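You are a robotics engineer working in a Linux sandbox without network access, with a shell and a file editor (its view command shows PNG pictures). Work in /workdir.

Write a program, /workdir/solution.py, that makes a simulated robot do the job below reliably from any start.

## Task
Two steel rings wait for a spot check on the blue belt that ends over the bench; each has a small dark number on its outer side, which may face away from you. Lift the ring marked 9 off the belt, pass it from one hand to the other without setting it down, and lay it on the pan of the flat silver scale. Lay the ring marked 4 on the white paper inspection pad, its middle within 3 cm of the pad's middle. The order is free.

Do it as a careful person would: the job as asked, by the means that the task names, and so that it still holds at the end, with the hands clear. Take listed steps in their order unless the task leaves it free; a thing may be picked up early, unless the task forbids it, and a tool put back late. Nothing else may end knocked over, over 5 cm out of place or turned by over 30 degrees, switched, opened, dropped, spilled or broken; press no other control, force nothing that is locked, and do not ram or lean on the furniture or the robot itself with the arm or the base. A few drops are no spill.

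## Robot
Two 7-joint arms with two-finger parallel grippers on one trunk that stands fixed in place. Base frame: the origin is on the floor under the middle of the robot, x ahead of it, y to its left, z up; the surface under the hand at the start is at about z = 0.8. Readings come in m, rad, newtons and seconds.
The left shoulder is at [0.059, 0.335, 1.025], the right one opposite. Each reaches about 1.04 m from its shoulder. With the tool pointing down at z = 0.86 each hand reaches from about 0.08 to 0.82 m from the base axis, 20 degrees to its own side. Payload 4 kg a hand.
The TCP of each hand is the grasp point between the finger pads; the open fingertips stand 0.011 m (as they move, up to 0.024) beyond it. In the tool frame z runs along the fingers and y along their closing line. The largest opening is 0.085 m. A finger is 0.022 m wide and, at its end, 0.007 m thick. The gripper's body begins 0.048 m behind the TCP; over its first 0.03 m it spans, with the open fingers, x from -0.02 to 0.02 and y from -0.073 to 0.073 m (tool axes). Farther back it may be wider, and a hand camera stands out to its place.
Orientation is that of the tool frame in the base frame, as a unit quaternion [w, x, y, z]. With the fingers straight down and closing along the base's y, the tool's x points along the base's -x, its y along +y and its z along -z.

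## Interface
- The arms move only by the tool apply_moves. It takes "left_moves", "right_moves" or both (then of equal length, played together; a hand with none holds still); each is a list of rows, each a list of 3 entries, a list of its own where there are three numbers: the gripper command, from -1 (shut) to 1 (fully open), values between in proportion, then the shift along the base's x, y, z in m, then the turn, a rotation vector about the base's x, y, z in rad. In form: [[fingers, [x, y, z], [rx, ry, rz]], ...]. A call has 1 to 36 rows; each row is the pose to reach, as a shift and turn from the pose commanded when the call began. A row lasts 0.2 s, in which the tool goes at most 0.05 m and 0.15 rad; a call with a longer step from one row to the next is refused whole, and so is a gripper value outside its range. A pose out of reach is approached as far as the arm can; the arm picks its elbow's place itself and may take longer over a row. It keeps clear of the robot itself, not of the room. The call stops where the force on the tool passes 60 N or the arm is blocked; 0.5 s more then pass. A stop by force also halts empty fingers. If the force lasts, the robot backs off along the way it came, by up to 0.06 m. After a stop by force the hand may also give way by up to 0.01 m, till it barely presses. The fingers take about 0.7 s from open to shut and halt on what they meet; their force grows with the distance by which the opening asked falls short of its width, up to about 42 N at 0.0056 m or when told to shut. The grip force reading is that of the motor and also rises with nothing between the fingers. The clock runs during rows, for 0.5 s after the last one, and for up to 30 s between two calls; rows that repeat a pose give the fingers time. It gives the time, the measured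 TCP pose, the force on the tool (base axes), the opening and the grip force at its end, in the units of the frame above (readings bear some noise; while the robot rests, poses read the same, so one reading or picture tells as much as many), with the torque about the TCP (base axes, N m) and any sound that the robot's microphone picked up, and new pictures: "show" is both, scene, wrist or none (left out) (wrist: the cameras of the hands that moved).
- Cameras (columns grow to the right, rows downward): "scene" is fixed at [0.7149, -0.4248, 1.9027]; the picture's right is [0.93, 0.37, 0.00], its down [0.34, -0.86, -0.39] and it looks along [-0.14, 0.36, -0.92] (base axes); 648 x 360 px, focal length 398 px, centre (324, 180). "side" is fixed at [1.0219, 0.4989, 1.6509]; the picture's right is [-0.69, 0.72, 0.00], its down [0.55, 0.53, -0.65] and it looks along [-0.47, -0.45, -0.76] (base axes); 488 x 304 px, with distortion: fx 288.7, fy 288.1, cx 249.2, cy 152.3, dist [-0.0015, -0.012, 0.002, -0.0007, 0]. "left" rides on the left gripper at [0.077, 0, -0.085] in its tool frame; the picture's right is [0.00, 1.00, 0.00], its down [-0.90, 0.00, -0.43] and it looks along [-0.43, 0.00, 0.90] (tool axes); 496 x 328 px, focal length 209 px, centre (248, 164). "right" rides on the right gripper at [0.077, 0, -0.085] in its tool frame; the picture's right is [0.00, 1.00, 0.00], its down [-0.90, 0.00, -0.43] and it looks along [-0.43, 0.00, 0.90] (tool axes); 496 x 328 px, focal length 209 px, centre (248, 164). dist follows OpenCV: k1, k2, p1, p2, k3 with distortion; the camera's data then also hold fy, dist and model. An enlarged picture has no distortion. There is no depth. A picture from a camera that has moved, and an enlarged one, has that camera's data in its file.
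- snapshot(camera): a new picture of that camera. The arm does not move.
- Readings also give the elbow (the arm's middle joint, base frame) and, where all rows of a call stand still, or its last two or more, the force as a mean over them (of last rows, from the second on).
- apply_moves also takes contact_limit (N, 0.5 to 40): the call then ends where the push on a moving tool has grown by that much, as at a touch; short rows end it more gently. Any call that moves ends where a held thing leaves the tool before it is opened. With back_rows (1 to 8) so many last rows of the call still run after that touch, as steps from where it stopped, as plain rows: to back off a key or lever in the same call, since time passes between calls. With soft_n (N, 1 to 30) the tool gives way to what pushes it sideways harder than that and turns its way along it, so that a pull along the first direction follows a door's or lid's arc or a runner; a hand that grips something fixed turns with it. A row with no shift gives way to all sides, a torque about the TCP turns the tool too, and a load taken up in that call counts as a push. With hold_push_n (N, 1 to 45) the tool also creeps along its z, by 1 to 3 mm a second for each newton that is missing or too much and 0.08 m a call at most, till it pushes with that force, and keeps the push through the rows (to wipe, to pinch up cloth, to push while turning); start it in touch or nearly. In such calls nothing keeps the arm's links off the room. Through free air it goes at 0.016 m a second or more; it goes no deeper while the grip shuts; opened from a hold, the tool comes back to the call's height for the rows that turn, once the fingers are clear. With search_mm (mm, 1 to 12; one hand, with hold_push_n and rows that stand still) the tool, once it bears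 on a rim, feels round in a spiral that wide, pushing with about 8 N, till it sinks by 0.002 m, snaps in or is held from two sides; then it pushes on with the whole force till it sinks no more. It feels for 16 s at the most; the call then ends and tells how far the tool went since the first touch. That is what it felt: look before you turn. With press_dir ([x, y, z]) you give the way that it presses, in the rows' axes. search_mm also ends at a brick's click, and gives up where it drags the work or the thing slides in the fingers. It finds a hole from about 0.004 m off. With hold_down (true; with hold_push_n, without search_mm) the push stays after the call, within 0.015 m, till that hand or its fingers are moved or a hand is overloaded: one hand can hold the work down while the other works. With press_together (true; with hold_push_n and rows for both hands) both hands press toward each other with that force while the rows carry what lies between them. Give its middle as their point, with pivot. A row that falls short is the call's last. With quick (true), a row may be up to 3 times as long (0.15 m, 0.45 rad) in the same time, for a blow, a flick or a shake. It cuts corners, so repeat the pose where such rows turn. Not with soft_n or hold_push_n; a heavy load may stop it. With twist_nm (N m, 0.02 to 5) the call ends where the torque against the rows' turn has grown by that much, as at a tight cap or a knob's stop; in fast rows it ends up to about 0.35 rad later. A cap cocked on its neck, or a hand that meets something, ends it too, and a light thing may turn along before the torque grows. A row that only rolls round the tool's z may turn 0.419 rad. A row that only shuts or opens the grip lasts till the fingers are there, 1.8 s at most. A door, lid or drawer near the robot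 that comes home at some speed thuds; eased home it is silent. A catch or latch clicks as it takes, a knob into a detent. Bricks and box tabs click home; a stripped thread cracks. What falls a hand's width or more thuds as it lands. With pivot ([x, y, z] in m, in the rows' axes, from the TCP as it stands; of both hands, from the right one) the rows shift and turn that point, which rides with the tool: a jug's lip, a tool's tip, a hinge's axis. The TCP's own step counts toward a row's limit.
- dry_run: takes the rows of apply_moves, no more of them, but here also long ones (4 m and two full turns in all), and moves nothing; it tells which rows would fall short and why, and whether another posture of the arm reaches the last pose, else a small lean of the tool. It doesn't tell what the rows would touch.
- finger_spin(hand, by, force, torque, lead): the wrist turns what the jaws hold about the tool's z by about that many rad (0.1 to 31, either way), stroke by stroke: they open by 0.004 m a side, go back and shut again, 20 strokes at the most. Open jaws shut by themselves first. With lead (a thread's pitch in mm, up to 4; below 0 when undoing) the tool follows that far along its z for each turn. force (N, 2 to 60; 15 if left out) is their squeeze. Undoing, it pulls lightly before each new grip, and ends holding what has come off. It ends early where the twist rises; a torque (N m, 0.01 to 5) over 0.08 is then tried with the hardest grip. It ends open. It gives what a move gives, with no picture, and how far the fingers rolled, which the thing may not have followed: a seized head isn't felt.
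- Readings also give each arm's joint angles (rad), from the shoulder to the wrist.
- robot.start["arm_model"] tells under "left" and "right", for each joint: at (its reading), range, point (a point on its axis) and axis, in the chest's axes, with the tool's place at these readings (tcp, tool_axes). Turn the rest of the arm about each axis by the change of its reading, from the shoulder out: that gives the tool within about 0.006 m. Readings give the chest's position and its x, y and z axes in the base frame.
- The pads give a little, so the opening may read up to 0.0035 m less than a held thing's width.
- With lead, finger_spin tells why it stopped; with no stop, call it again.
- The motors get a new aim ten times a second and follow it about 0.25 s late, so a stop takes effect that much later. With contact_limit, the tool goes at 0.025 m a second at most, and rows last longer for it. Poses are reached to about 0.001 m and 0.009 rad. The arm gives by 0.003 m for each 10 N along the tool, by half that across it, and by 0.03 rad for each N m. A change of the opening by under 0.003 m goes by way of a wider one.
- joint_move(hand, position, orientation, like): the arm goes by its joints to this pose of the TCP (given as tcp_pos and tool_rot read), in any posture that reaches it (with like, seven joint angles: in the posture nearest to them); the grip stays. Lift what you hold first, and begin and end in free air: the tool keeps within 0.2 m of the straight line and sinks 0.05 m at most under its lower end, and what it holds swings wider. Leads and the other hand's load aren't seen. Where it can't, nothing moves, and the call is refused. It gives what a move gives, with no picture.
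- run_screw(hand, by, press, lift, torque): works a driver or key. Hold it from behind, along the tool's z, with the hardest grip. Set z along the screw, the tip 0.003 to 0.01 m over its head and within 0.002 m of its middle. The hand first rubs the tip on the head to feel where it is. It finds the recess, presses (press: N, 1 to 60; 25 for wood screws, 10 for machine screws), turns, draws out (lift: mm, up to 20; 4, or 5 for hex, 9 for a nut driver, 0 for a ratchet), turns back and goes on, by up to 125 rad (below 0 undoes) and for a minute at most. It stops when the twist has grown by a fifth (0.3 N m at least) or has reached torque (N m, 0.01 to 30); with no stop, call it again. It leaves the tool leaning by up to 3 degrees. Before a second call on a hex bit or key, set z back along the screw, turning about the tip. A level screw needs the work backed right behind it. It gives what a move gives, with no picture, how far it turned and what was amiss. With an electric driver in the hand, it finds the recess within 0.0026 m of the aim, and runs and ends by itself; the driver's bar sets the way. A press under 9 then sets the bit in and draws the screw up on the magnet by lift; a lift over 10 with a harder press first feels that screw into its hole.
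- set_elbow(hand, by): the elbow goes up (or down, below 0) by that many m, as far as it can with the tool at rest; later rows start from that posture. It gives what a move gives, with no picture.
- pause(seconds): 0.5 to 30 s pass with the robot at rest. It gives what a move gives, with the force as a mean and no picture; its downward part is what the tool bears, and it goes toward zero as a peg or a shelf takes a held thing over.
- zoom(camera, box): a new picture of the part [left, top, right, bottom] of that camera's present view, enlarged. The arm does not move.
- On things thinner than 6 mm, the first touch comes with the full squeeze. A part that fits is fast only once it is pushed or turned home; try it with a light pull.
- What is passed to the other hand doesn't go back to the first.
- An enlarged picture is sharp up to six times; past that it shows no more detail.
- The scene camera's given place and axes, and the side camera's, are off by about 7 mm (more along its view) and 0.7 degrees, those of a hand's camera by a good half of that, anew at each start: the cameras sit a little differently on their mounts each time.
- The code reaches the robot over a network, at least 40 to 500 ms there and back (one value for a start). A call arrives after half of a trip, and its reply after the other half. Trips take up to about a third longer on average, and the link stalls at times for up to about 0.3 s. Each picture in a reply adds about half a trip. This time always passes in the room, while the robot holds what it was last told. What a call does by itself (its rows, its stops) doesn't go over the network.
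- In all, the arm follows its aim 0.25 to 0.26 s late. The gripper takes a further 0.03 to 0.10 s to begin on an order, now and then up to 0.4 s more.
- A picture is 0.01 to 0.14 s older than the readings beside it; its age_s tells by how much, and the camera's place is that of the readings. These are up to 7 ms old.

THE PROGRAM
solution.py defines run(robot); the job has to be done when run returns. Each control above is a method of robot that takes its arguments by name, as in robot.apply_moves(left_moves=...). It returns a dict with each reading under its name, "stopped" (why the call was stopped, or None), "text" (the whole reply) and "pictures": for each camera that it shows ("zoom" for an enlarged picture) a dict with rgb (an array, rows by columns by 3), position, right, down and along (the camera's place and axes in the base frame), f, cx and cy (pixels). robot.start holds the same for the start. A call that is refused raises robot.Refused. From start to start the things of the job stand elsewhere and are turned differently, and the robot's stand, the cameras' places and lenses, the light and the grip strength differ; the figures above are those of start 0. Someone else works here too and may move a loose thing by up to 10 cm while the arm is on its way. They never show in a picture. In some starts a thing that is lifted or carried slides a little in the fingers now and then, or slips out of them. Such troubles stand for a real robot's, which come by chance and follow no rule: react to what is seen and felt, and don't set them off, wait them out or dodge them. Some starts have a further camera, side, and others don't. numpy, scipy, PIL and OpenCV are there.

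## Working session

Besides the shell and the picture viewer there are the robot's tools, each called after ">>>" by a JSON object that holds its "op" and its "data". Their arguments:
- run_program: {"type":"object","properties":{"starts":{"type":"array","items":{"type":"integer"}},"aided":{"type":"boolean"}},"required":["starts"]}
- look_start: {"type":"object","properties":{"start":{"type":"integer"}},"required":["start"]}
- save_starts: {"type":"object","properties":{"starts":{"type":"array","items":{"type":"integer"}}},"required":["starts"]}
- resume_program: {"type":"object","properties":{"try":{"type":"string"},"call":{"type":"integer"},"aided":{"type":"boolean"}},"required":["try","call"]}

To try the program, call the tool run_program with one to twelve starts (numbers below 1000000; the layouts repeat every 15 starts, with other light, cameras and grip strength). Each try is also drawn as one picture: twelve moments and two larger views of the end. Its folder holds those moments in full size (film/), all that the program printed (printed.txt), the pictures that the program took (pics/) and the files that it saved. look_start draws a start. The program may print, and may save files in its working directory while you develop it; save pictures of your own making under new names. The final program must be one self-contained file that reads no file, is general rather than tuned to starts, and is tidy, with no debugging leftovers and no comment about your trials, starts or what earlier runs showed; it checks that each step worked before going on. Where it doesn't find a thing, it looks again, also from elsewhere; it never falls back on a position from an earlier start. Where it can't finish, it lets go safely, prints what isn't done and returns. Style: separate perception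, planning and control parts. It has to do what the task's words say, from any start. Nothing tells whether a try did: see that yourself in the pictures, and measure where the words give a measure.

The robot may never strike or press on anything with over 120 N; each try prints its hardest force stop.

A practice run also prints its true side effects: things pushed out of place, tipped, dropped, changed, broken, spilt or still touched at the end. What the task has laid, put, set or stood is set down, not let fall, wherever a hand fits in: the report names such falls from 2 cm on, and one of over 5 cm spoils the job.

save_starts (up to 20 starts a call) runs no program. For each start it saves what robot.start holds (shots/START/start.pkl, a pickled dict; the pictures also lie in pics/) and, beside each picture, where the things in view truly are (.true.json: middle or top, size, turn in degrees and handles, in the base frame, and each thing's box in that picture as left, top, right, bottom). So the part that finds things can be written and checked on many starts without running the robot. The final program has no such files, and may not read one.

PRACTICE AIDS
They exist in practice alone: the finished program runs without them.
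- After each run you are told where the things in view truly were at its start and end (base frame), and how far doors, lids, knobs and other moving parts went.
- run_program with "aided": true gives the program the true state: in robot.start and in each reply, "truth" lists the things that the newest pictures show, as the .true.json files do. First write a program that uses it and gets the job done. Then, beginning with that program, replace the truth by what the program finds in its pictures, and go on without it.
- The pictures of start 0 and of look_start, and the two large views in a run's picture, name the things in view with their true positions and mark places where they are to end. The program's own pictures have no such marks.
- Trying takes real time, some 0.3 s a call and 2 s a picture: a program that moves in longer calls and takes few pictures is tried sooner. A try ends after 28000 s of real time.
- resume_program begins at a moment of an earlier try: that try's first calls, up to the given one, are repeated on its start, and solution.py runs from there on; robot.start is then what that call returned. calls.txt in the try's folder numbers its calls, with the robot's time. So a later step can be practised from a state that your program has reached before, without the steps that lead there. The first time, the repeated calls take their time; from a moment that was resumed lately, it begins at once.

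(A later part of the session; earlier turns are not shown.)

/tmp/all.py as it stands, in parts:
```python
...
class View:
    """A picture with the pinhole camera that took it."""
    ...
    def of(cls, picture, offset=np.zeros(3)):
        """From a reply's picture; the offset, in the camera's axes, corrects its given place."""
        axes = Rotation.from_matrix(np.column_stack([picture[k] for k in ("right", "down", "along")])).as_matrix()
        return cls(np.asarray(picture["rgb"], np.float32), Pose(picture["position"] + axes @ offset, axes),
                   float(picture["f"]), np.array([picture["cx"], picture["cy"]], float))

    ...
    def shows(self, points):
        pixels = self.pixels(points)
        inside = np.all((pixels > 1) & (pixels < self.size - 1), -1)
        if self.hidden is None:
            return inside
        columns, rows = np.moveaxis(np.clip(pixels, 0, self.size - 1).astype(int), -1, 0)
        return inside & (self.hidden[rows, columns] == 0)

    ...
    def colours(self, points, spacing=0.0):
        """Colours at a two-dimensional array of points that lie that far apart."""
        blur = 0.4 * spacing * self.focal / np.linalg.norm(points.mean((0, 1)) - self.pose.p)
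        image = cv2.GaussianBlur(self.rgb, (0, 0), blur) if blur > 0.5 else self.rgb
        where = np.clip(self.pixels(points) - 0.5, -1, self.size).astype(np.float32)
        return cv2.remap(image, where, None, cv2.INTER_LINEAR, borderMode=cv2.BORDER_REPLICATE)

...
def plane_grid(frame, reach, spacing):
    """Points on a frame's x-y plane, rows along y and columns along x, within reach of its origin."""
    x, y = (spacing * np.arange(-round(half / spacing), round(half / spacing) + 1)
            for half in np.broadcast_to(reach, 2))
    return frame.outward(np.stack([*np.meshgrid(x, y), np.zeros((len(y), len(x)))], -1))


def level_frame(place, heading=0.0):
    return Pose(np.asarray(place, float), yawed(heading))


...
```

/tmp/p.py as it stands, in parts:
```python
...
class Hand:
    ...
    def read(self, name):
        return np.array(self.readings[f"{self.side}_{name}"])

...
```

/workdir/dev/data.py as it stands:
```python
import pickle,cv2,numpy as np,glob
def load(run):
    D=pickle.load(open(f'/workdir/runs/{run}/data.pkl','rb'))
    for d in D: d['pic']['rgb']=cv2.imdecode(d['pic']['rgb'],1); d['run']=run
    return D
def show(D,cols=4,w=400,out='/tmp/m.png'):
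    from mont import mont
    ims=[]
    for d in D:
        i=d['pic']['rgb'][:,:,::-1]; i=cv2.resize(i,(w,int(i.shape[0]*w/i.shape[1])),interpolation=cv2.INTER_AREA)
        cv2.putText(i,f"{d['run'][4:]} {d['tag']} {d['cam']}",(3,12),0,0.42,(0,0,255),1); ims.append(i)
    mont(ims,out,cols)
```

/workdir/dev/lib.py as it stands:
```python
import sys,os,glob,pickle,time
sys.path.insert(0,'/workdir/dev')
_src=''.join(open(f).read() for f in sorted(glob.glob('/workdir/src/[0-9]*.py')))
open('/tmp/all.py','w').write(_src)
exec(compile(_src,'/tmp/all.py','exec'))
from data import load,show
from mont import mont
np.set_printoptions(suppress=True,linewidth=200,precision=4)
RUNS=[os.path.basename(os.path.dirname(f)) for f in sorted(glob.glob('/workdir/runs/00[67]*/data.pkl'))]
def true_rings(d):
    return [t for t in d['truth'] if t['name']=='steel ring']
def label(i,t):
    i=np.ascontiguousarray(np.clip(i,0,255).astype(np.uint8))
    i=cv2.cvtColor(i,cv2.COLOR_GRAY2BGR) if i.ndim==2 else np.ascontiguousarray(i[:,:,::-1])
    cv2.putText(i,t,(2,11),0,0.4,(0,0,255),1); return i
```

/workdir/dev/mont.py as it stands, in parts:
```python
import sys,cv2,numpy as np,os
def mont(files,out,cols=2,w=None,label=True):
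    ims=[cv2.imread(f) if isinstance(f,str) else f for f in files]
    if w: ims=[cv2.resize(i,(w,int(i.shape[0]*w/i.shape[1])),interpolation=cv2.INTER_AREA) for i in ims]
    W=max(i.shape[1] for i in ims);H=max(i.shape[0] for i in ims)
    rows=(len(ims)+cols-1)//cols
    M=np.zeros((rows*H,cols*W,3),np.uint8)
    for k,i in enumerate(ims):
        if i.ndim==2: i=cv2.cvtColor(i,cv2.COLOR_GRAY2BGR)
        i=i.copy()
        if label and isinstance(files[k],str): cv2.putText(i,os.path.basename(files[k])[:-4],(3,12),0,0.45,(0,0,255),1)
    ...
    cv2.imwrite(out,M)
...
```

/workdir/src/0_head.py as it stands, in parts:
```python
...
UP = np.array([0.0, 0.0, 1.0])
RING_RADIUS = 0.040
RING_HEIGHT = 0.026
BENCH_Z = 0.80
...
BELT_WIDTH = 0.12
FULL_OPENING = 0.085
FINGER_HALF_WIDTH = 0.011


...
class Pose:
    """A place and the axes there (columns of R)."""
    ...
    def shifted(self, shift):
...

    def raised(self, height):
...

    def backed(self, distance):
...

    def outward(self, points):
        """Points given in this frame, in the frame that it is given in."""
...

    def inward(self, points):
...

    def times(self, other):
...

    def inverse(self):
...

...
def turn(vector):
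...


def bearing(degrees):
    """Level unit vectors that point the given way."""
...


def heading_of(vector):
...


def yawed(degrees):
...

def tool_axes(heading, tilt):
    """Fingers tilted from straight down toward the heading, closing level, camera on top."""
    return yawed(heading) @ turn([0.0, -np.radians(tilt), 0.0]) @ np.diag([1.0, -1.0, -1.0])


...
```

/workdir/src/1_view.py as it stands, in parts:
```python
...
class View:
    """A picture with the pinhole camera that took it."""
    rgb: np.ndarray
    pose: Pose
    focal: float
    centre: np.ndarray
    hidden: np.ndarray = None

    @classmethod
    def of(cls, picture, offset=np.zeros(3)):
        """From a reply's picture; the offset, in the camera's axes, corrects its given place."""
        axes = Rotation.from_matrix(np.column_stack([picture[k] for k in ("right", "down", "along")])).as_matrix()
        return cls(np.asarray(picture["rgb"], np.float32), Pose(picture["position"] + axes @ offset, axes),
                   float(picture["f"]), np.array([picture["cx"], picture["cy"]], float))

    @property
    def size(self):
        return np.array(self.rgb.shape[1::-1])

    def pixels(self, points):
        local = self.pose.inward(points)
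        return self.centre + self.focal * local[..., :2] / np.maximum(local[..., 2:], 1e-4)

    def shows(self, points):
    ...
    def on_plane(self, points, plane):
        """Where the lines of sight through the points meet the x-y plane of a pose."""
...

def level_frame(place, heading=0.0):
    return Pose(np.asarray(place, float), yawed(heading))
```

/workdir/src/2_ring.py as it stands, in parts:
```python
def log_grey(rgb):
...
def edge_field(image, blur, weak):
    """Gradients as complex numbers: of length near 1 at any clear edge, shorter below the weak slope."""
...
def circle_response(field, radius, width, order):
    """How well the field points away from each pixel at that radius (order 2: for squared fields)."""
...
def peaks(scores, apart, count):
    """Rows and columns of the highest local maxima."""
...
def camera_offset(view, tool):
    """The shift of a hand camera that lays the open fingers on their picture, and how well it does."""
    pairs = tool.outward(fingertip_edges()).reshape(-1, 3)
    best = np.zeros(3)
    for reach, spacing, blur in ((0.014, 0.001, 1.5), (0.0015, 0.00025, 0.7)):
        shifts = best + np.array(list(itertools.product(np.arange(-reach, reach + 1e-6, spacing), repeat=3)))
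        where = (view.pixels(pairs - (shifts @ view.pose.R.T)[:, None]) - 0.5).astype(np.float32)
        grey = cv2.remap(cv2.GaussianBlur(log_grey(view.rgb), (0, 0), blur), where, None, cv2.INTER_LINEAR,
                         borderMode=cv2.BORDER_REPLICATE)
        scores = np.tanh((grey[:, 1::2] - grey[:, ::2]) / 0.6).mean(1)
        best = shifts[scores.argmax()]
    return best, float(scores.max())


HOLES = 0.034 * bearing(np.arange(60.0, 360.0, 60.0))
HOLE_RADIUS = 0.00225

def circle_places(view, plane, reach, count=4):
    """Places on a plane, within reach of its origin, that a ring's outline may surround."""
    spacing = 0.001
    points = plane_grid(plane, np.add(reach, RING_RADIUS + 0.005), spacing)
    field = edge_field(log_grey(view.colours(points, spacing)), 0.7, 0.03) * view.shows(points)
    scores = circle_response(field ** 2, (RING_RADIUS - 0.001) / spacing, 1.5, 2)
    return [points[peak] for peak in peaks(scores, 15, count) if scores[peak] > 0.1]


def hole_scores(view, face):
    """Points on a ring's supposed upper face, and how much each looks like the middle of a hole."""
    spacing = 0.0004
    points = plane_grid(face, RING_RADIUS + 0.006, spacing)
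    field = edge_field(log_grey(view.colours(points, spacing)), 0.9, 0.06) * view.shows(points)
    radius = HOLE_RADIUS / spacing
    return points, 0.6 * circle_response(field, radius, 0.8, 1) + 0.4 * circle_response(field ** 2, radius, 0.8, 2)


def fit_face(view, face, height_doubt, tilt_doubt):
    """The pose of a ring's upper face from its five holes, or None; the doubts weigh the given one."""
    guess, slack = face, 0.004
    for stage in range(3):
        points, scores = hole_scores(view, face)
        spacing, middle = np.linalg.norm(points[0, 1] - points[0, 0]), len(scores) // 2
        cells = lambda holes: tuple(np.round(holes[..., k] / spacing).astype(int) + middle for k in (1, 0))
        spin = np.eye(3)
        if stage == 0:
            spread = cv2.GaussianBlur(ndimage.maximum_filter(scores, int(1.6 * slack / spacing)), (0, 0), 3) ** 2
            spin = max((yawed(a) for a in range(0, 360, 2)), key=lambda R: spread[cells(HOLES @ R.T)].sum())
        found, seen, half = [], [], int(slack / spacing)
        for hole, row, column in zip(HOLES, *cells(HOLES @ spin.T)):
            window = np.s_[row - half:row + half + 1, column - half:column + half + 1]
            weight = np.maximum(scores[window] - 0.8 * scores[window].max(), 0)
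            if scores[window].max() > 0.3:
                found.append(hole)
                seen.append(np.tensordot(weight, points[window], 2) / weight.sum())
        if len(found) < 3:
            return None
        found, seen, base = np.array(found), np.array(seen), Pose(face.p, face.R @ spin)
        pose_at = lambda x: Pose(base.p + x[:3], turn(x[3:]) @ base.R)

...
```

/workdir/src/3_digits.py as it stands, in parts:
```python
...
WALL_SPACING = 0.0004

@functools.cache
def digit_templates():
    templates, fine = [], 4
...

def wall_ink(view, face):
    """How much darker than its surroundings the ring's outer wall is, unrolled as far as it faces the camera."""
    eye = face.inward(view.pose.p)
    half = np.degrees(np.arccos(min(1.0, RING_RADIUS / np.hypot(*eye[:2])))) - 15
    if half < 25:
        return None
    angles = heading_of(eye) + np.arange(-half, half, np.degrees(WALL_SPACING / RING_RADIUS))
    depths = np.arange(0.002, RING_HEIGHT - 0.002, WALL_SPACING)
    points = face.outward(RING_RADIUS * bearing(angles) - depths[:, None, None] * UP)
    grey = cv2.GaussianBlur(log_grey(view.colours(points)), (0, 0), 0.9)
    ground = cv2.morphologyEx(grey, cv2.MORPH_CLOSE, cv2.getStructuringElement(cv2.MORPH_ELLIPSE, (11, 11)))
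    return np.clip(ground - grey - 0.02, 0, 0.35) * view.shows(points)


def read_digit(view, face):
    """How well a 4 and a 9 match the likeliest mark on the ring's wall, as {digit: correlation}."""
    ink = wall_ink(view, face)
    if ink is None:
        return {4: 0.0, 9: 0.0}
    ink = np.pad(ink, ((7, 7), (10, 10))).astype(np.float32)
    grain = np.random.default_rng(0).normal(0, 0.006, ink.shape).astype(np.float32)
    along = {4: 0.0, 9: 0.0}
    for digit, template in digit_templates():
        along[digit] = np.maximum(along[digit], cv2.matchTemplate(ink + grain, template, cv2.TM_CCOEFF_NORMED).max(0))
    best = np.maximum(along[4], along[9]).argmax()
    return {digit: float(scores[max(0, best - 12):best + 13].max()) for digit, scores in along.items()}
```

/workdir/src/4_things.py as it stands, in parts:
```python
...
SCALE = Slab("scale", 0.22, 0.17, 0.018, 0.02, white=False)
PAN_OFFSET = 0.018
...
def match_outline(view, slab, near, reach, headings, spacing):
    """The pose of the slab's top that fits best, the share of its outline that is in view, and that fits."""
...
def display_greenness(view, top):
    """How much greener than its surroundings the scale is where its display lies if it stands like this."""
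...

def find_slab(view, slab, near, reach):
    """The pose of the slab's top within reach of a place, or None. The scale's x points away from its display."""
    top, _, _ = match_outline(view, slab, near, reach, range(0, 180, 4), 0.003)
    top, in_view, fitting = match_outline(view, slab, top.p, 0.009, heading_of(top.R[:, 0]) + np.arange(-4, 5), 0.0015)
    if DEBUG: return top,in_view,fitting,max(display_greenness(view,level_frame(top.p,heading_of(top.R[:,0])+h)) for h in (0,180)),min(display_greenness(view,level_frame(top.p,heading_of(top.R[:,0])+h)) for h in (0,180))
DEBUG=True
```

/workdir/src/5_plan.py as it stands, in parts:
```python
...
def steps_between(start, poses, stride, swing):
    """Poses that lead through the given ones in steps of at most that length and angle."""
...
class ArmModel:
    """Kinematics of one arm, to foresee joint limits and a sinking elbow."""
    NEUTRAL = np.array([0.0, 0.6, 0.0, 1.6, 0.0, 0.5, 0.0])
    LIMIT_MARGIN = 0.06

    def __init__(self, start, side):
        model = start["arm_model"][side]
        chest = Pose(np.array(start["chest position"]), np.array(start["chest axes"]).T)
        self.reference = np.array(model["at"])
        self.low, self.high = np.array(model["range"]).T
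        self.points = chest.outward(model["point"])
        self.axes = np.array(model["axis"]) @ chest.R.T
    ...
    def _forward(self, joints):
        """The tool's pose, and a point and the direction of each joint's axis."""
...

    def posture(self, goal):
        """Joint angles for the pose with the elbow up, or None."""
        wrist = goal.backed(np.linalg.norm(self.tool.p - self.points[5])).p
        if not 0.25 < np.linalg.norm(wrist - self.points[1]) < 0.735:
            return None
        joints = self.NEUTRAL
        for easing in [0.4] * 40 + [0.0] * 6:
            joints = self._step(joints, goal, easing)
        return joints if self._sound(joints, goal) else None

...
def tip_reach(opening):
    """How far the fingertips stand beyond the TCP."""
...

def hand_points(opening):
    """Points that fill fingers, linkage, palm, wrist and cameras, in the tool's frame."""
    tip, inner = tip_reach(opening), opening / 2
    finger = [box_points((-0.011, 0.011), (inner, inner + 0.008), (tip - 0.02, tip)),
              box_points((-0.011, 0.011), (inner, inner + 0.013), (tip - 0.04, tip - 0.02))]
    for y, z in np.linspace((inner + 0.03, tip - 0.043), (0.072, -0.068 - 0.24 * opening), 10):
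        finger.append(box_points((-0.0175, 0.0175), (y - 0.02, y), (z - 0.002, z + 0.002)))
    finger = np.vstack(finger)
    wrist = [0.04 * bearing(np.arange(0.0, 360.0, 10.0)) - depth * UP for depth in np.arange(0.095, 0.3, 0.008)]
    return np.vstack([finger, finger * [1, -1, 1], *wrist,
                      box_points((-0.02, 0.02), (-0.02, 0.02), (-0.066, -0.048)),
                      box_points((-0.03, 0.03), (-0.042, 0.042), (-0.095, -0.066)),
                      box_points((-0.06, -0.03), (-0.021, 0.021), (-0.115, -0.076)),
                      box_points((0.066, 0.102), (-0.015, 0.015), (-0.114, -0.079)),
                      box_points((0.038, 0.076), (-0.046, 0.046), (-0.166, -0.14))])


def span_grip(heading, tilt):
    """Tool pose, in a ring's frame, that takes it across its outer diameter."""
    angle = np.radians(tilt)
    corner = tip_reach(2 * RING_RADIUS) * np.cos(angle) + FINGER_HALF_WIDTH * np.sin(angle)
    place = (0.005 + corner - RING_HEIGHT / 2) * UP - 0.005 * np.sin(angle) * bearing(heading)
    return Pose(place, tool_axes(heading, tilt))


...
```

View /tmp/m.png

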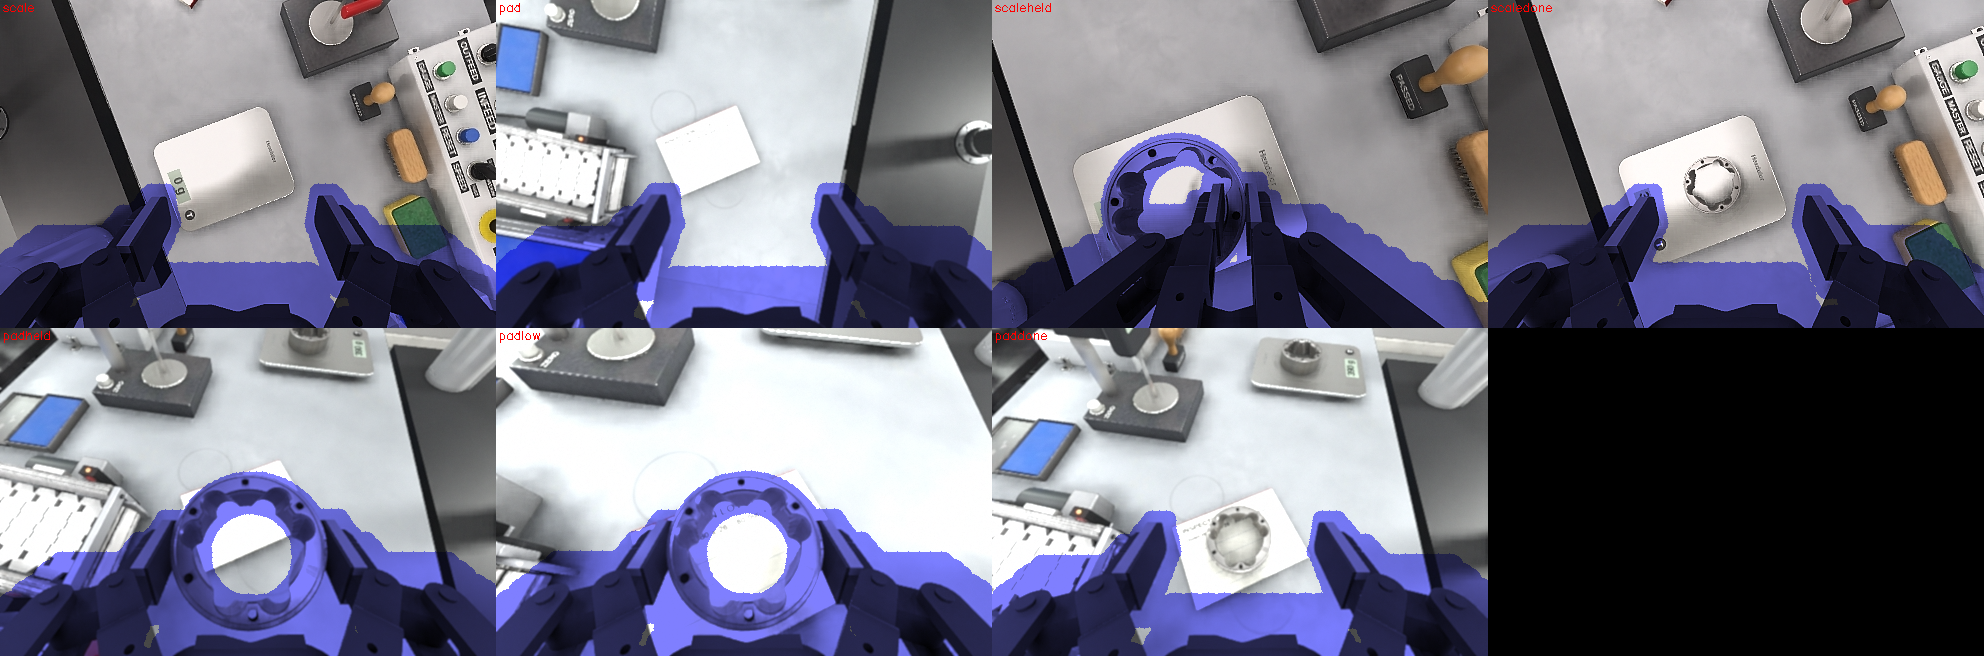

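```bash
cd /workdir/dev; cat > t12.py <<'E'
from lib import *
import json
from collections import defaultdict
A=defaultdict(list); L=[]
for s in range(1,20):
    T={}; rings={}
    for f in glob.glob(f'../shots/{s}/**/*.true.json',recursive=True):
        j=json.load(open(f)); j=j if isinstance(j,list) else j.get('things',j)
        for t in j:
            T[t['name']]=t
            if t['name']=='steel ring' and abs(t['centre'][2]-0.893)<0.004 and t['centre'][0]<1.1: rings[tuple(t['centre'])]=t
    o=np.array([*T['bench scale']['centre'][:2],0])+[0.132,0.61,0]
    for n,t in T.items():
        if 'size' in t and len(t['size'])==3 and 'centre' in t and n!='steel ring': A[n].append(np.r_[(t['centre']-o)[:2],t['size'][:2],t['yaw'],t['foot_top_z'][1]])
    if s<16: L.append((s%15,o[:2],sorted(rings),T['inspection pad']['centre'],T['inspection pad']['yaw'])); print(s%15,o[:2],[(np.array(r)-o)[:2].round(3).tolist() for r in sorted(rings)],(T['inspection pad']['centre']-o)[:2],T['inspection pad']['yaw'])
pickle.dump(L,open('layouts.pkl','wb'))
for n,a in A.items():
    a=np.array(a)
    if a[:,0].min()<0.35: print(n,len(a),a[:,:2].min(0),a[:,:2].max(0),a[0,2:])
S=pickle.load(open('../shots/1/start.pkl','rb')); print(np.array(S['arm_model']['left']['range']).round(2).tolist(),np.array(S['arm_model']['right']['range']).round(2).tolist())
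E
python3 t12.py
```

```text
1 [0.522 0.29 ] [[0.164, 0.013], [0.302, -0.013]] [-0.029 -0.393] 103.0
2 [0.522 0.29 ] [[0.155, 0.014], [0.359, -0.021]] [-0.028 -0.197] -21.0
3 [0.522 0.29 ] [[0.086, -0.001], [0.312, -0.013]] [-0.029 -0.276] -74.0
4 [0.522 0.29 ] [[0.052, 0.016], [0.437, -0.014]] [-0.068 -0.256] 167.0
5 [0.522 0.29 ] [[0.291, -0.027], [0.405, 0.02]] [-0.143 -0.325] -178.0
6 [0.572 0.34 ] [[0.149, -0.004], [0.367, 0.015]] [-0.064 -0.307] -18.0
7 [0.522 0.34 ] [[0.092, 0.018], [0.368, -0.013]] [-0.054 -0.226] -147.0
8 [0.572 0.29 ] [[0.149, -0.025], [0.3, 0.008]] [-0.146 -0.189] 85.0
9 [0.522 0.34 ] [[0.324, -0.002], [0.496, 0.016]] [-0.156 -0.358] 34.0
10 [0.522 0.29 ] [[0.133, 0.001], [0.293, 0.008]] [-0.016 -0.245] 25.0
11 [0.522 0.29 ] [[0.035, 0.001], [0.306, -0.013]] [-0.027 -0.353] -78.0
12 [0.522 0.29 ] [[0.18, 0.025], [0.463, -0.017]] [-0.022 -0.377] 106.0
13 [0.522 0.34 ] [[0.241, -0.006], [0.429, -0.014]] [-0.07  -0.114] -107.0
14 [0.522 0.24 ] [[0.044, 0.02], [0.344, 0.012]] [-0.156 -0.207] -127.0
0 [0.572 0.24 ] [[0.209, 0.018], [0.356, 0.021]] [-0.202 -0.276] -40.0
inspection pad 19 [-0.202 -0.393] [-0.016 -0.114] [  0.148   0.105 103.      0.809]
bench scale 19 [-0.132 -0.61 ] [-0.132 -0.61 ] [  0.17    0.22  -90.      0.818]
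height gauge 16 [ 0.148 -0.44 ] [ 0.148 -0.44 ] [  0.13   0.17 -90.     1.01]
rubber stamp 10 [ 0.148 -0.585] [ 0.148 -0.585] [  0.062   0.032 -90.      0.878]
nail brush 1 [ 0.178 -0.7  ] [ 0.178 -0.7  ] [  0.095   0.036 -88.      0.834]
[[-3.05, 3.05], [-2.2, 2.2], [-3.05, 3.05], [0.03, 2.53], [-3.05, 3.05], [-2.04, 2.04], [-3.05, 3.05]] [[-3.05, 3.05], [-2.2, 2.2], [-3.05, 3.05], [0.03, 2.53], [-3.05, 3.05], [-2.04, 2.04], [-3.05, 3.05]]
```

```bash
cd /workdir/dev; cat > t13.py <<'E'
from lib import *
offs=pickle.load(open('offs.pkl','rb')); ims=[]
r='007_start3'; D=load(r)
for z in(0.88,0.81):
  for tag in('survey','pad','scale'):
    d=[d for d in D if d['tag']==tag][0]
    v=View.of(d['pic'],offs[r,d['cam']]); F=level_frame([0.522+0.1,0.29-0.2,z])
    P=plane_grid(F,(0.25,0.55),0.002); i=v.colours(P)*v.shows(P)[...,None]; i[25::50,:,0]=255; i[:,25::50,0]=255; i[375,:,1]=255; i[:,75,1]=255
    ims.append(label(i[::-1],f'{tag} z{z}'))
mont(ims,'/tmp/m.png',6)
E
python3 t13.py
```

```text
(no output)
```

View /tmp/m.png

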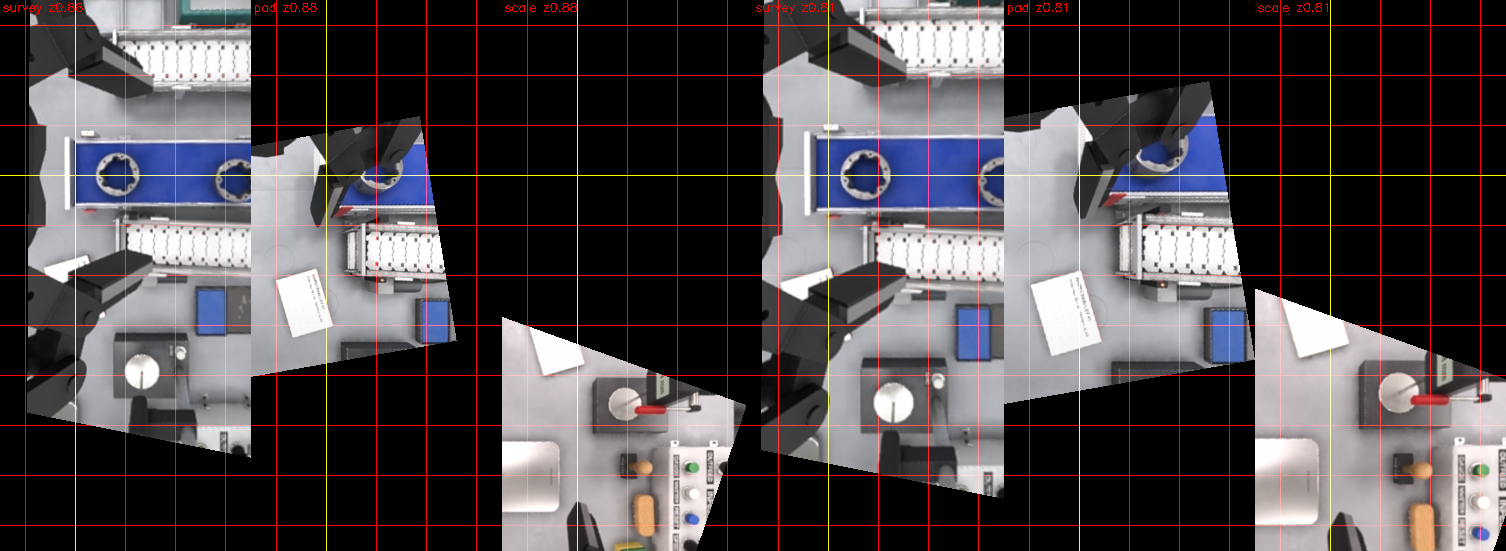

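```bash
cd /workdir; python3 - <<'E'
s=open('src/1_view.py').read()
old=s[s.index('    @classmethod'):s.index('    @property')]
s=s.replace(old,'''    @classmethod
    def of(cls, picture):
        axes = Rotation.from_matrix(np.column_stack([picture[k] for k in ("right", "down", "along")])).as_matrix()
        return cls(np.asarray(picture["rgb"], np.float32), Pose(np.array(picture["position"]), axes),
                   float(picture["f"]), np.array([picture["cx"], picture["cy"]], float))

''')
s=s[:s.index('\n\ndef level_frame')]
open('src/1_view.py','w').write(s)

s=open('src/0_head.py').read()
s=s.replace('''def tool_axes(''','''def level_frame(place, heading=0.0):
    return Pose(np.asarray(place, float), yawed(heading))


def leaning_frame(place, axis):
    """The frame with this z axis that is turned least from the base's."""
    return Pose(place, Rotation.align_vectors([axis], [UP])[0].as_matrix())


def lean_of(pose):
    return float(np.degrees(np.arccos(min(1.0, pose.R[2, 2]))))


def tool_axes(''')
open('src/0_head.py','w').write(s)

s=open('src/2_ring.py').read()
s=s.replace('''"""The shift of a hand camera that lays the open fingers on their picture, and how well it does."""''','''"""The shift of a hand camera, in its axes, that lays the open fingers on their picture, and its score."""''')
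s=s[:s.index('def circle_places')]+'''def circle_places(view, plane, reach, count=4):
    """Places on a plane, within reach of its origin, that a ring's outline may surround, with their scores."""
    spacing, margin = 0.001, 45
    points = plane_grid(plane, np.add(reach, margin * spacing), spacing)
    field = edge_field(log_grey(view.colours(points, spacing)), 0.7, 0.03) * view.shows(points)
    inner = np.s_[margin:-margin, margin:-margin]
    scores = circle_response(field ** 2, (RING_RADIUS - 0.001) / spacing, 1.5, 2)[inner]
    return [(points[inner][peak], scores[peak]) for peak in peaks(scores, 15, count) if scores[peak] > 0.12]


def find_holes(view, face, slack):
    """The holes seen near those of a ring's upper face at any turn: as on that face, and where they are seen."""
    spacing = 0.0004
    points = plane_grid(face, RING_RADIUS + 0.006, spacing)
    field = edge_field(log_grey(view.colours(points, spacing)), 0.9, 0.06) * view.shows(points)
    radius, half = HOLE_RADIUS / spacing, int(slack / spacing)
    scores = 0.6 * circle_response(field, radius, 0.8, 1) + 0.4 * circle_response(field ** 2, radius, 0.8, 2)

    def cells(holes):
        return tuple(np.round(holes[:, k] / spacing).astype(int) + len(scores) // 2 for k in (1, 0))

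    spread = cv2.GaussianBlur(ndimage.maximum_filter(scores, int(1.6 * half)), (0, 0), 3) ** 2
    holes = max((HOLES @ yawed(angle).T for angle in range(0, 360, 2)), key=lambda h: spread[cells(h)].sum())
    found, seen = [], []
    for hole, row, column in zip(holes, *cells(holes)):
        window = np.s_[row - half:row + half + 1, column - half:column + half + 1]
        if scores[window].max() > 0.45:
            weight = np.maximum(scores[window] - 0.8 * scores[window].max(), 0)
            found.append(hole[:2])
            seen.append(np.tensordot(weight, points[window], 2) / weight.sum())
    return np.array(found), np.array(seen)


def fit_face(view, guess, height_doubt, lean_doubt):
    """The pose of a ring's upper face from its holes, or None. The doubts say how far the guess may be off."""
    face = guess
    for slack in (0.004, 0.0025, 0.002):
        holes, seen = find_holes(view, face, slack)
        if len(holes) < 3:
            return None

        def moved(change, start=face):
            return Pose(start.p + change[:3], turn(change[3:]) @ start.R)

        def misfit(change):
            pose = moved(change)
            return np.r_[(view.on_plane(seen, pose) - holes).ravel() / 0.0002,
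                         guess.inward(pose.p)[2] / height_doubt, (pose.R[:, 2] @ guess.R)[:2] / lean_doubt]

        face = moved(least_squares(misfit, np.zeros(6), loss="soft_l1", x_scale=[0.001] * 3 + [0.03] * 3).x)
    errors = np.linalg.norm(view.on_plane(seen, face) - holes, axis=1)
    return face if np.sum(errors < 0.0006) >= 4 else None


def fit_ring(view, guess, reach, lean_doubt=0.05):
    """The pose of the middle of a ring that lies within reach of the guess, or None."""
    top = guess.backed(-RING_HEIGHT / 2)
    for place, _ in circle_places(view, top, reach, 3):
        face = fit_face(view, Pose(place, top.R), 0.01, lean_doubt)
        if face is not None:
            return leaning_frame(face.backed(RING_HEIGHT / 2).p, face.R[:, 2])
    return None
'''
open('src/2_ring.py','w').write(s)

s=open('src/3_digits.py').read()
s=s.replace('def wall_ink(view, face)','def wall_ink(view, ring)').replace('eye = face.inward','eye = ring.inward')
s=s.replace('''    depths = np.arange(0.002, RING_HEIGHT - 0.002, WALL_SPACING)
    points = face.outward(RING_RADIUS * bearing(angles) - depths[:, None, None] * UP)''','''    heights = RING_HEIGHT / 2 - np.arange(0.002, RING_HEIGHT - 0.002, WALL_SPACING)
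    points = ring.outward(RING_RADIUS * bearing(angles) + heights[:, None, None] * UP)''')
s=s.replace('def read_digit(view, face)','def read_digit(view, ring)').replace('wall_ink(view, face)','wall_ink(view, ring)')
s+='''

def digit_evidence(scores):
    """Above zero for a 9 and below for a 4; a clear reading weighs 1 or more, a bare wall nothing."""
    quality = np.clip((max(scores.values()) - 0.6) / 0.2, 0, 1)
    return float(quality * np.clip((scores[9] - scores[4]) / 0.15, -1.5, 1.5))
'''
open('src/3_digits.py','w').write(s)

s=open('src/4_things.py').read()
s=s[:s.index('def find_slab')]+'''def find_slab(view, slab, near, reach):
    """The pose of the slab's top within reach of a place, or None.

    Where the scale's display is seen, x points away from it; else x stays closest to that of the place.
    """
    top, _, _ = match_outline(view, slab, near.p, reach, range(0, 180, 4), 0.003)
    headings = heading_of(top.R[:, 0]) + np.arange(-4, 5)
    top, in_view, fitting = match_outline(view, slab, top.p, 0.009, headings, 0.0015)
    if slab.white:
        return top if fitting > max(0.42, 0.82 * in_view) else None
    ways = [top, Pose(top.p, top.R @ yawed(180))]
    greenest = max(ways, key=lambda way: display_greenness(view, way))
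    if fitting > max(0.45, 0.6 * in_view) and display_greenness(view, greenest) > 0.03:
        return greenest
    return max(ways, key=lambda way: way.R[:, 0] @ near.R[:, 0]) if fitting > max(0.48, 0.85 * in_view) else None


def slab_has_left(view, slab, top):
    """Whether the part of the slab's outline that should be in view is missing."""
    _, in_view, fitting = match_outline(view, slab, top.p, 0.006, heading_of(top.R[:, 0]) + np.arange(-3, 4), 0.0015)
    return in_view > 0.08 and fitting < 0.7 * in_view
'''
open('src/4_things.py','w').write(s)

s=open('src/5_plan.py').read()
s=s[:s.index('def hand_points')]+'''@functools.cache
'''+s[s.index('def hand_points'):s.index('def span_grip')]+'''RING_POINTS = np.vstack([radius * bearing(np.arange(0.0, 360.0, 6.0)) + height * UP for radius in (0.031, 0.039)
                         for height in np.linspace(-RING_HEIGHT / 2, RING_HEIGHT / 2, 6)])


# A grip is the tool's pose in the frame of a ring's middle, for a hand that heads along that frame's x.

def fingertip_drop(opening, tilt):
    """How far the lowest corner of the fingers is under the TCP."""
    return tip_reach(opening) * np.cos(np.radians(tilt)) + FINGER_HALF_WIDTH * np.sin(np.radians(tilt))


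def span_grip(tilt, gap=0.005):
    """The grip across the outer diameter, with the fingers that gap over the ring's underside."""
    height = gap + fingertip_drop(2 * RING_RADIUS, tilt) - RING_HEIGHT / 2
    return Pose(np.array([-0.005 * np.sin(np.radians(tilt)), 0.0, height]), tool_axes(0, tilt))


def wall_grip(tilt):
    """The grip that pinches the wall on the right of the heading."""
    height = 0.006 + fingertip_drop(0.015, tilt) - RING_HEIGHT / 2
    return Pose(np.array([-0.012 * np.sin(np.radians(tilt)), -0.033, height]), tool_axes(0, tilt))


def grip_between(ring, tool):
    """The grip that a tool has on a ring."""
    grip = ring.inverse().times(tool)
    return level_frame(np.zeros(3), -90 - heading_of(grip.R[:, 1])).times(grip)


def tool_for(ring, heading, grip):
    return Pose(ring.p, ring.R @ yawed(heading)).times(grip)


def headings_near(heading, most):
    """Headings within that many degrees of one, the nearest first."""
    return [heading + offset for offset in sorted(range(-most, most + 1, 10), key=abs)]


@dataclass(eq=False)
class Ring:
    pose: Pose
    number: int = 0
    held: bool = False
    passed: bool = False


class Cell:
    """Where things stand, and how high the bench is built up at each place."""
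    # Range in x, range in y (both in the belt's frame) and height over the bench.
    FURNITURE = [((-0.005, 2.0), (-0.07, 0.07), 0.08),      # belt
                 ((-0.023, 0.0), (-0.073, 0.073), 0.096),   # end stop
                 ((0.012, 0.044), (0.066, 0.088), 0.105),   # light barrier
                 ((0.012, 0.044), (-0.088, -0.066), 0.105),
                 ((0.07, 2.0), (-0.25, -0.085), 0.095),     # chain conveyors, and what stands left of them
                 ((0.05, 2.0), (0.155, 1.0), 0.12),
                 ((0.06, 0.24), (-0.51, -0.37), 0.05),      # height gauge
                 ((0.1, 0.26), (-0.53, -0.36), 0.22),
                 ((0.1, 2.0), (-1.5, -0.36), 0.15)]         # control panel and small things
    HIGHEST = BENCH_Z + 0.22

    def __init__(self):
        self.belt = None
        self.tops = {}
        self.rings = []

    def support(self, points, spread=0.0):
        """Height of furniture and slabs, each widened by the spread, under the points."""
        if self.belt is None:
            return np.full(len(points), self.HIGHEST)
        boxes = [(self.belt, *box) for box in self.FURNITURE]
        boxes += [(top, (-slab.length / 2, slab.length / 2), (-slab.width / 2, slab.width / 2), slab.height)
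                  for slab, top in self.tops.items()]
        heights = np.zeros(len(points))
        for frame, (x0, x1), (y0, y1), height in boxes:
            x, y, _ = frame.inward(points).T
            inside = (x > x0 - spread) & (x < x1 + spread) & (y > y0 - spread) & (y < y1 + spread)
            heights = np.maximum(heights, height * inside)
        return BENCH_Z + heights

    def clearance(self, points, spread, but=None):
        """The least height of the points over anything, one ring excepted."""
        heights = self.support(points, spread)
        for ring in self.rings:
            if not ring.held and ring is not but:
                over = np.linalg.norm((points - ring.pose.p)[:, :2], axis=1) < RING_RADIUS + spread
                heights[over] = np.maximum(heights[over], ring.pose.outward(RING_POINTS)[:, 2].max())
        return float((points[:, 2] - heights).min())

    def route(self, start, goals, body):
        """Poses from the start through the goals, raised where the body would pass too close over something."""
        route = []
        for goal in goals:
            steps = [start] + steps_between(start, [goal], 0.025, 0.1)
            lifts = [max(0.0, 0.022 - self.clearance(step.outward(body), 0.018)) for step in steps]
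            lifts = np.minimum(np.maximum.accumulate(lifts), np.maximum.accumulate(lifts[::-1])[::-1])
            route += [step.raised(lift) for step, lift in zip(steps, ndimage.maximum_filter1d(lifts, 3))]
            start = goal
        return route + [goals[-1]]

    def on_belt(self, place):
        x, y, z = self.belt.inward(place)
        return x > 0 and abs(y) < BELT_WIDTH / 2 + 0.01 and z > 0

    def seat(self, slab):
        """Where the middle of a ring belongs on the slab."""
        ahead = PAN_OFFSET if slab is SCALE else 0.0
        return level_frame(self.tops[slab].outward([ahead, 0.0, RING_HEIGHT / 2]))

    def free_places(self):
        """Places on the bench between the two arms for a ring's middle, those clear of all else first."""
        places = [self.belt.outward([x, 0.0, 0.0]) * [1, 0, 0] + [0.0, y, BENCH_Z + RING_HEIGHT / 2]
                  for x in (-0.11, -0.14) for y in (0.08, 0.05, 0.11, 0.02, 0.14, -0.01, -0.04)]
        return sorted(places, key=lambda place: -round(self.clearance(place + RING_POINTS, 0.02), 3))


def hands_apart(tool_a, opening_a, tool_b, opening_b):
    """The least distance between two hands."""
    tree = cKDTree(tool_a.outward(hand_points(opening_a)))
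    return float(tree.query(tool_b.outward(hand_points(opening_b)), distance_upper_bound=0.03)[0].min())


def taking_grip(grip):
    """Heading, from the giving hand's, and grip for the hand that takes a ring over; None if there is no room."""
    middle = level_frame(np.zeros(3))
    for room in (0.008, 0.005):
        for heading, tilt in itertools.product((130, 140, 120, 150), (28, 35, 42)):
            tool = tool_for(middle, heading, wall_grip(tilt))
            if all(hands_apart(giver, FULL_OPENING, taker, opening) > room for giver, taker, opening in (
                    (grip, tool, WALL_OPENING), (grip, tool, 0.013), (grip, tool.backed(0.02), WALL_OPENING),
                    (grip, tool.backed(0.05), WALL_OPENING), (grip.backed(0.02), tool, 0.013))):
                return heading, wall_grip(tilt)
    return None
'''
s=s.replace('LIMIT_MARGIN = 0.06','LIMIT_MARGIN = 0.08')
s=s.replace('''    def posture(self''','''    def elbow_height(self, joints):
        return self._forward(joints)[1][3, 2]

    def posture(self''')
open('src/5_plan.py','w').write(s)
s=open('src/0_head.py').read()
s=s.replace('FULL_OPENING = 0.085\n','FULL_OPENING = 0.085\nWALL_OPENING = 0.032\n')
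open('src/0_head.py','w').write(s)
E
cd dev; cat > t14.py <<'E'
from lib import *
for tilt in (30,35,40,45,48,53,57,62):
    for d in ((0,0,0),(0.005,0,0),(-0.005,0,0),(0,0,0.005),(0,0,-0.004)):
        t=time.time(); g=span_grip(tilt).shifted(d); o=taking_grip(g)
        print(tilt,d,None if o is None else (o[0],round(lean_of(Pose(0,-o[1].R))),round(hands_apart(g,0.085,tool_for(level_frame([0,0,0]),*o),0.032),4)),end=' | ')
    print(round(time.time()-t,2))
E
python3 t14.py
```

```text
30 (0, 0, 0) None | 30 (0.005, 0, 0) None | 30 (-0.005, 0, 0) None | 30 (0, 0, 0.005) None | 30 (0, 0, -0.004) None | 0.25
35 (0, 0, 0) None | 35 (0.005, 0, 0) None | 35 (-0.005, 0, 0) None | 35 (0, 0, 0.005) None | 35 (0, 0, -0.004) None | 0.21
40 (0, 0, 0) None | 40 (0.005, 0, 0) None | 40 (-0.005, 0, 0) None | 40 (0, 0, 0.005) None | 40 (0, 0, -0.004) None | 0.2
45 (0, 0, 0) None | 45 (0.005, 0, 0) None | 45 (-0.005, 0, 0) None | 45 (0, 0, 0.005) None | 45 (0, 0, -0.004) None | 0.17
48 (0, 0, 0) (120, 28, 0.0056) | 48 (0.005, 0, 0) None | 48 (-0.005, 0, 0) (130, 42, 0.0084) | 48 (0, 0, 0.005) (120, 28, 0.0056) | 48 (0, 0, -0.004) (130, 42, 0.0055) | 0.13
53 (0, 0, 0) (130, 28, 0.0129) | 53 (0.005, 0, 0) (130, 28, 0.0089) | 53 (-0.005, 0, 0) (130, 28, 0.0167) | 53 (0, 0, 0.005) (130, 28, 0.0129) | 53 (0, 0, -0.004) (130, 28, 0.0129) | 0.04
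57 (0, 0, 0) (130, 28, 0.0168) | 57 (0.005, 0, 0) (130, 28, 0.0138) | 57 (-0.005, 0, 0) (130, 28, 0.0189) | 57 (0, 0, 0.005) (130, 28, 0.014) | 57 (0, 0, -0.004) (130, 28, 0.0174) | 0.04
62 (0, 0, 0) (130, 28, 0.017) | 62 (0.005, 0, 0) (130, 28, 0.0146) | 62 (-0.005, 0, 0) (130, 28, 0.0188) | 62 (0, 0, 0.005) (130, 28, 0.0142) | 62 (0, 0, -0.004) (130, 28, 0.0181) | 0.04
```

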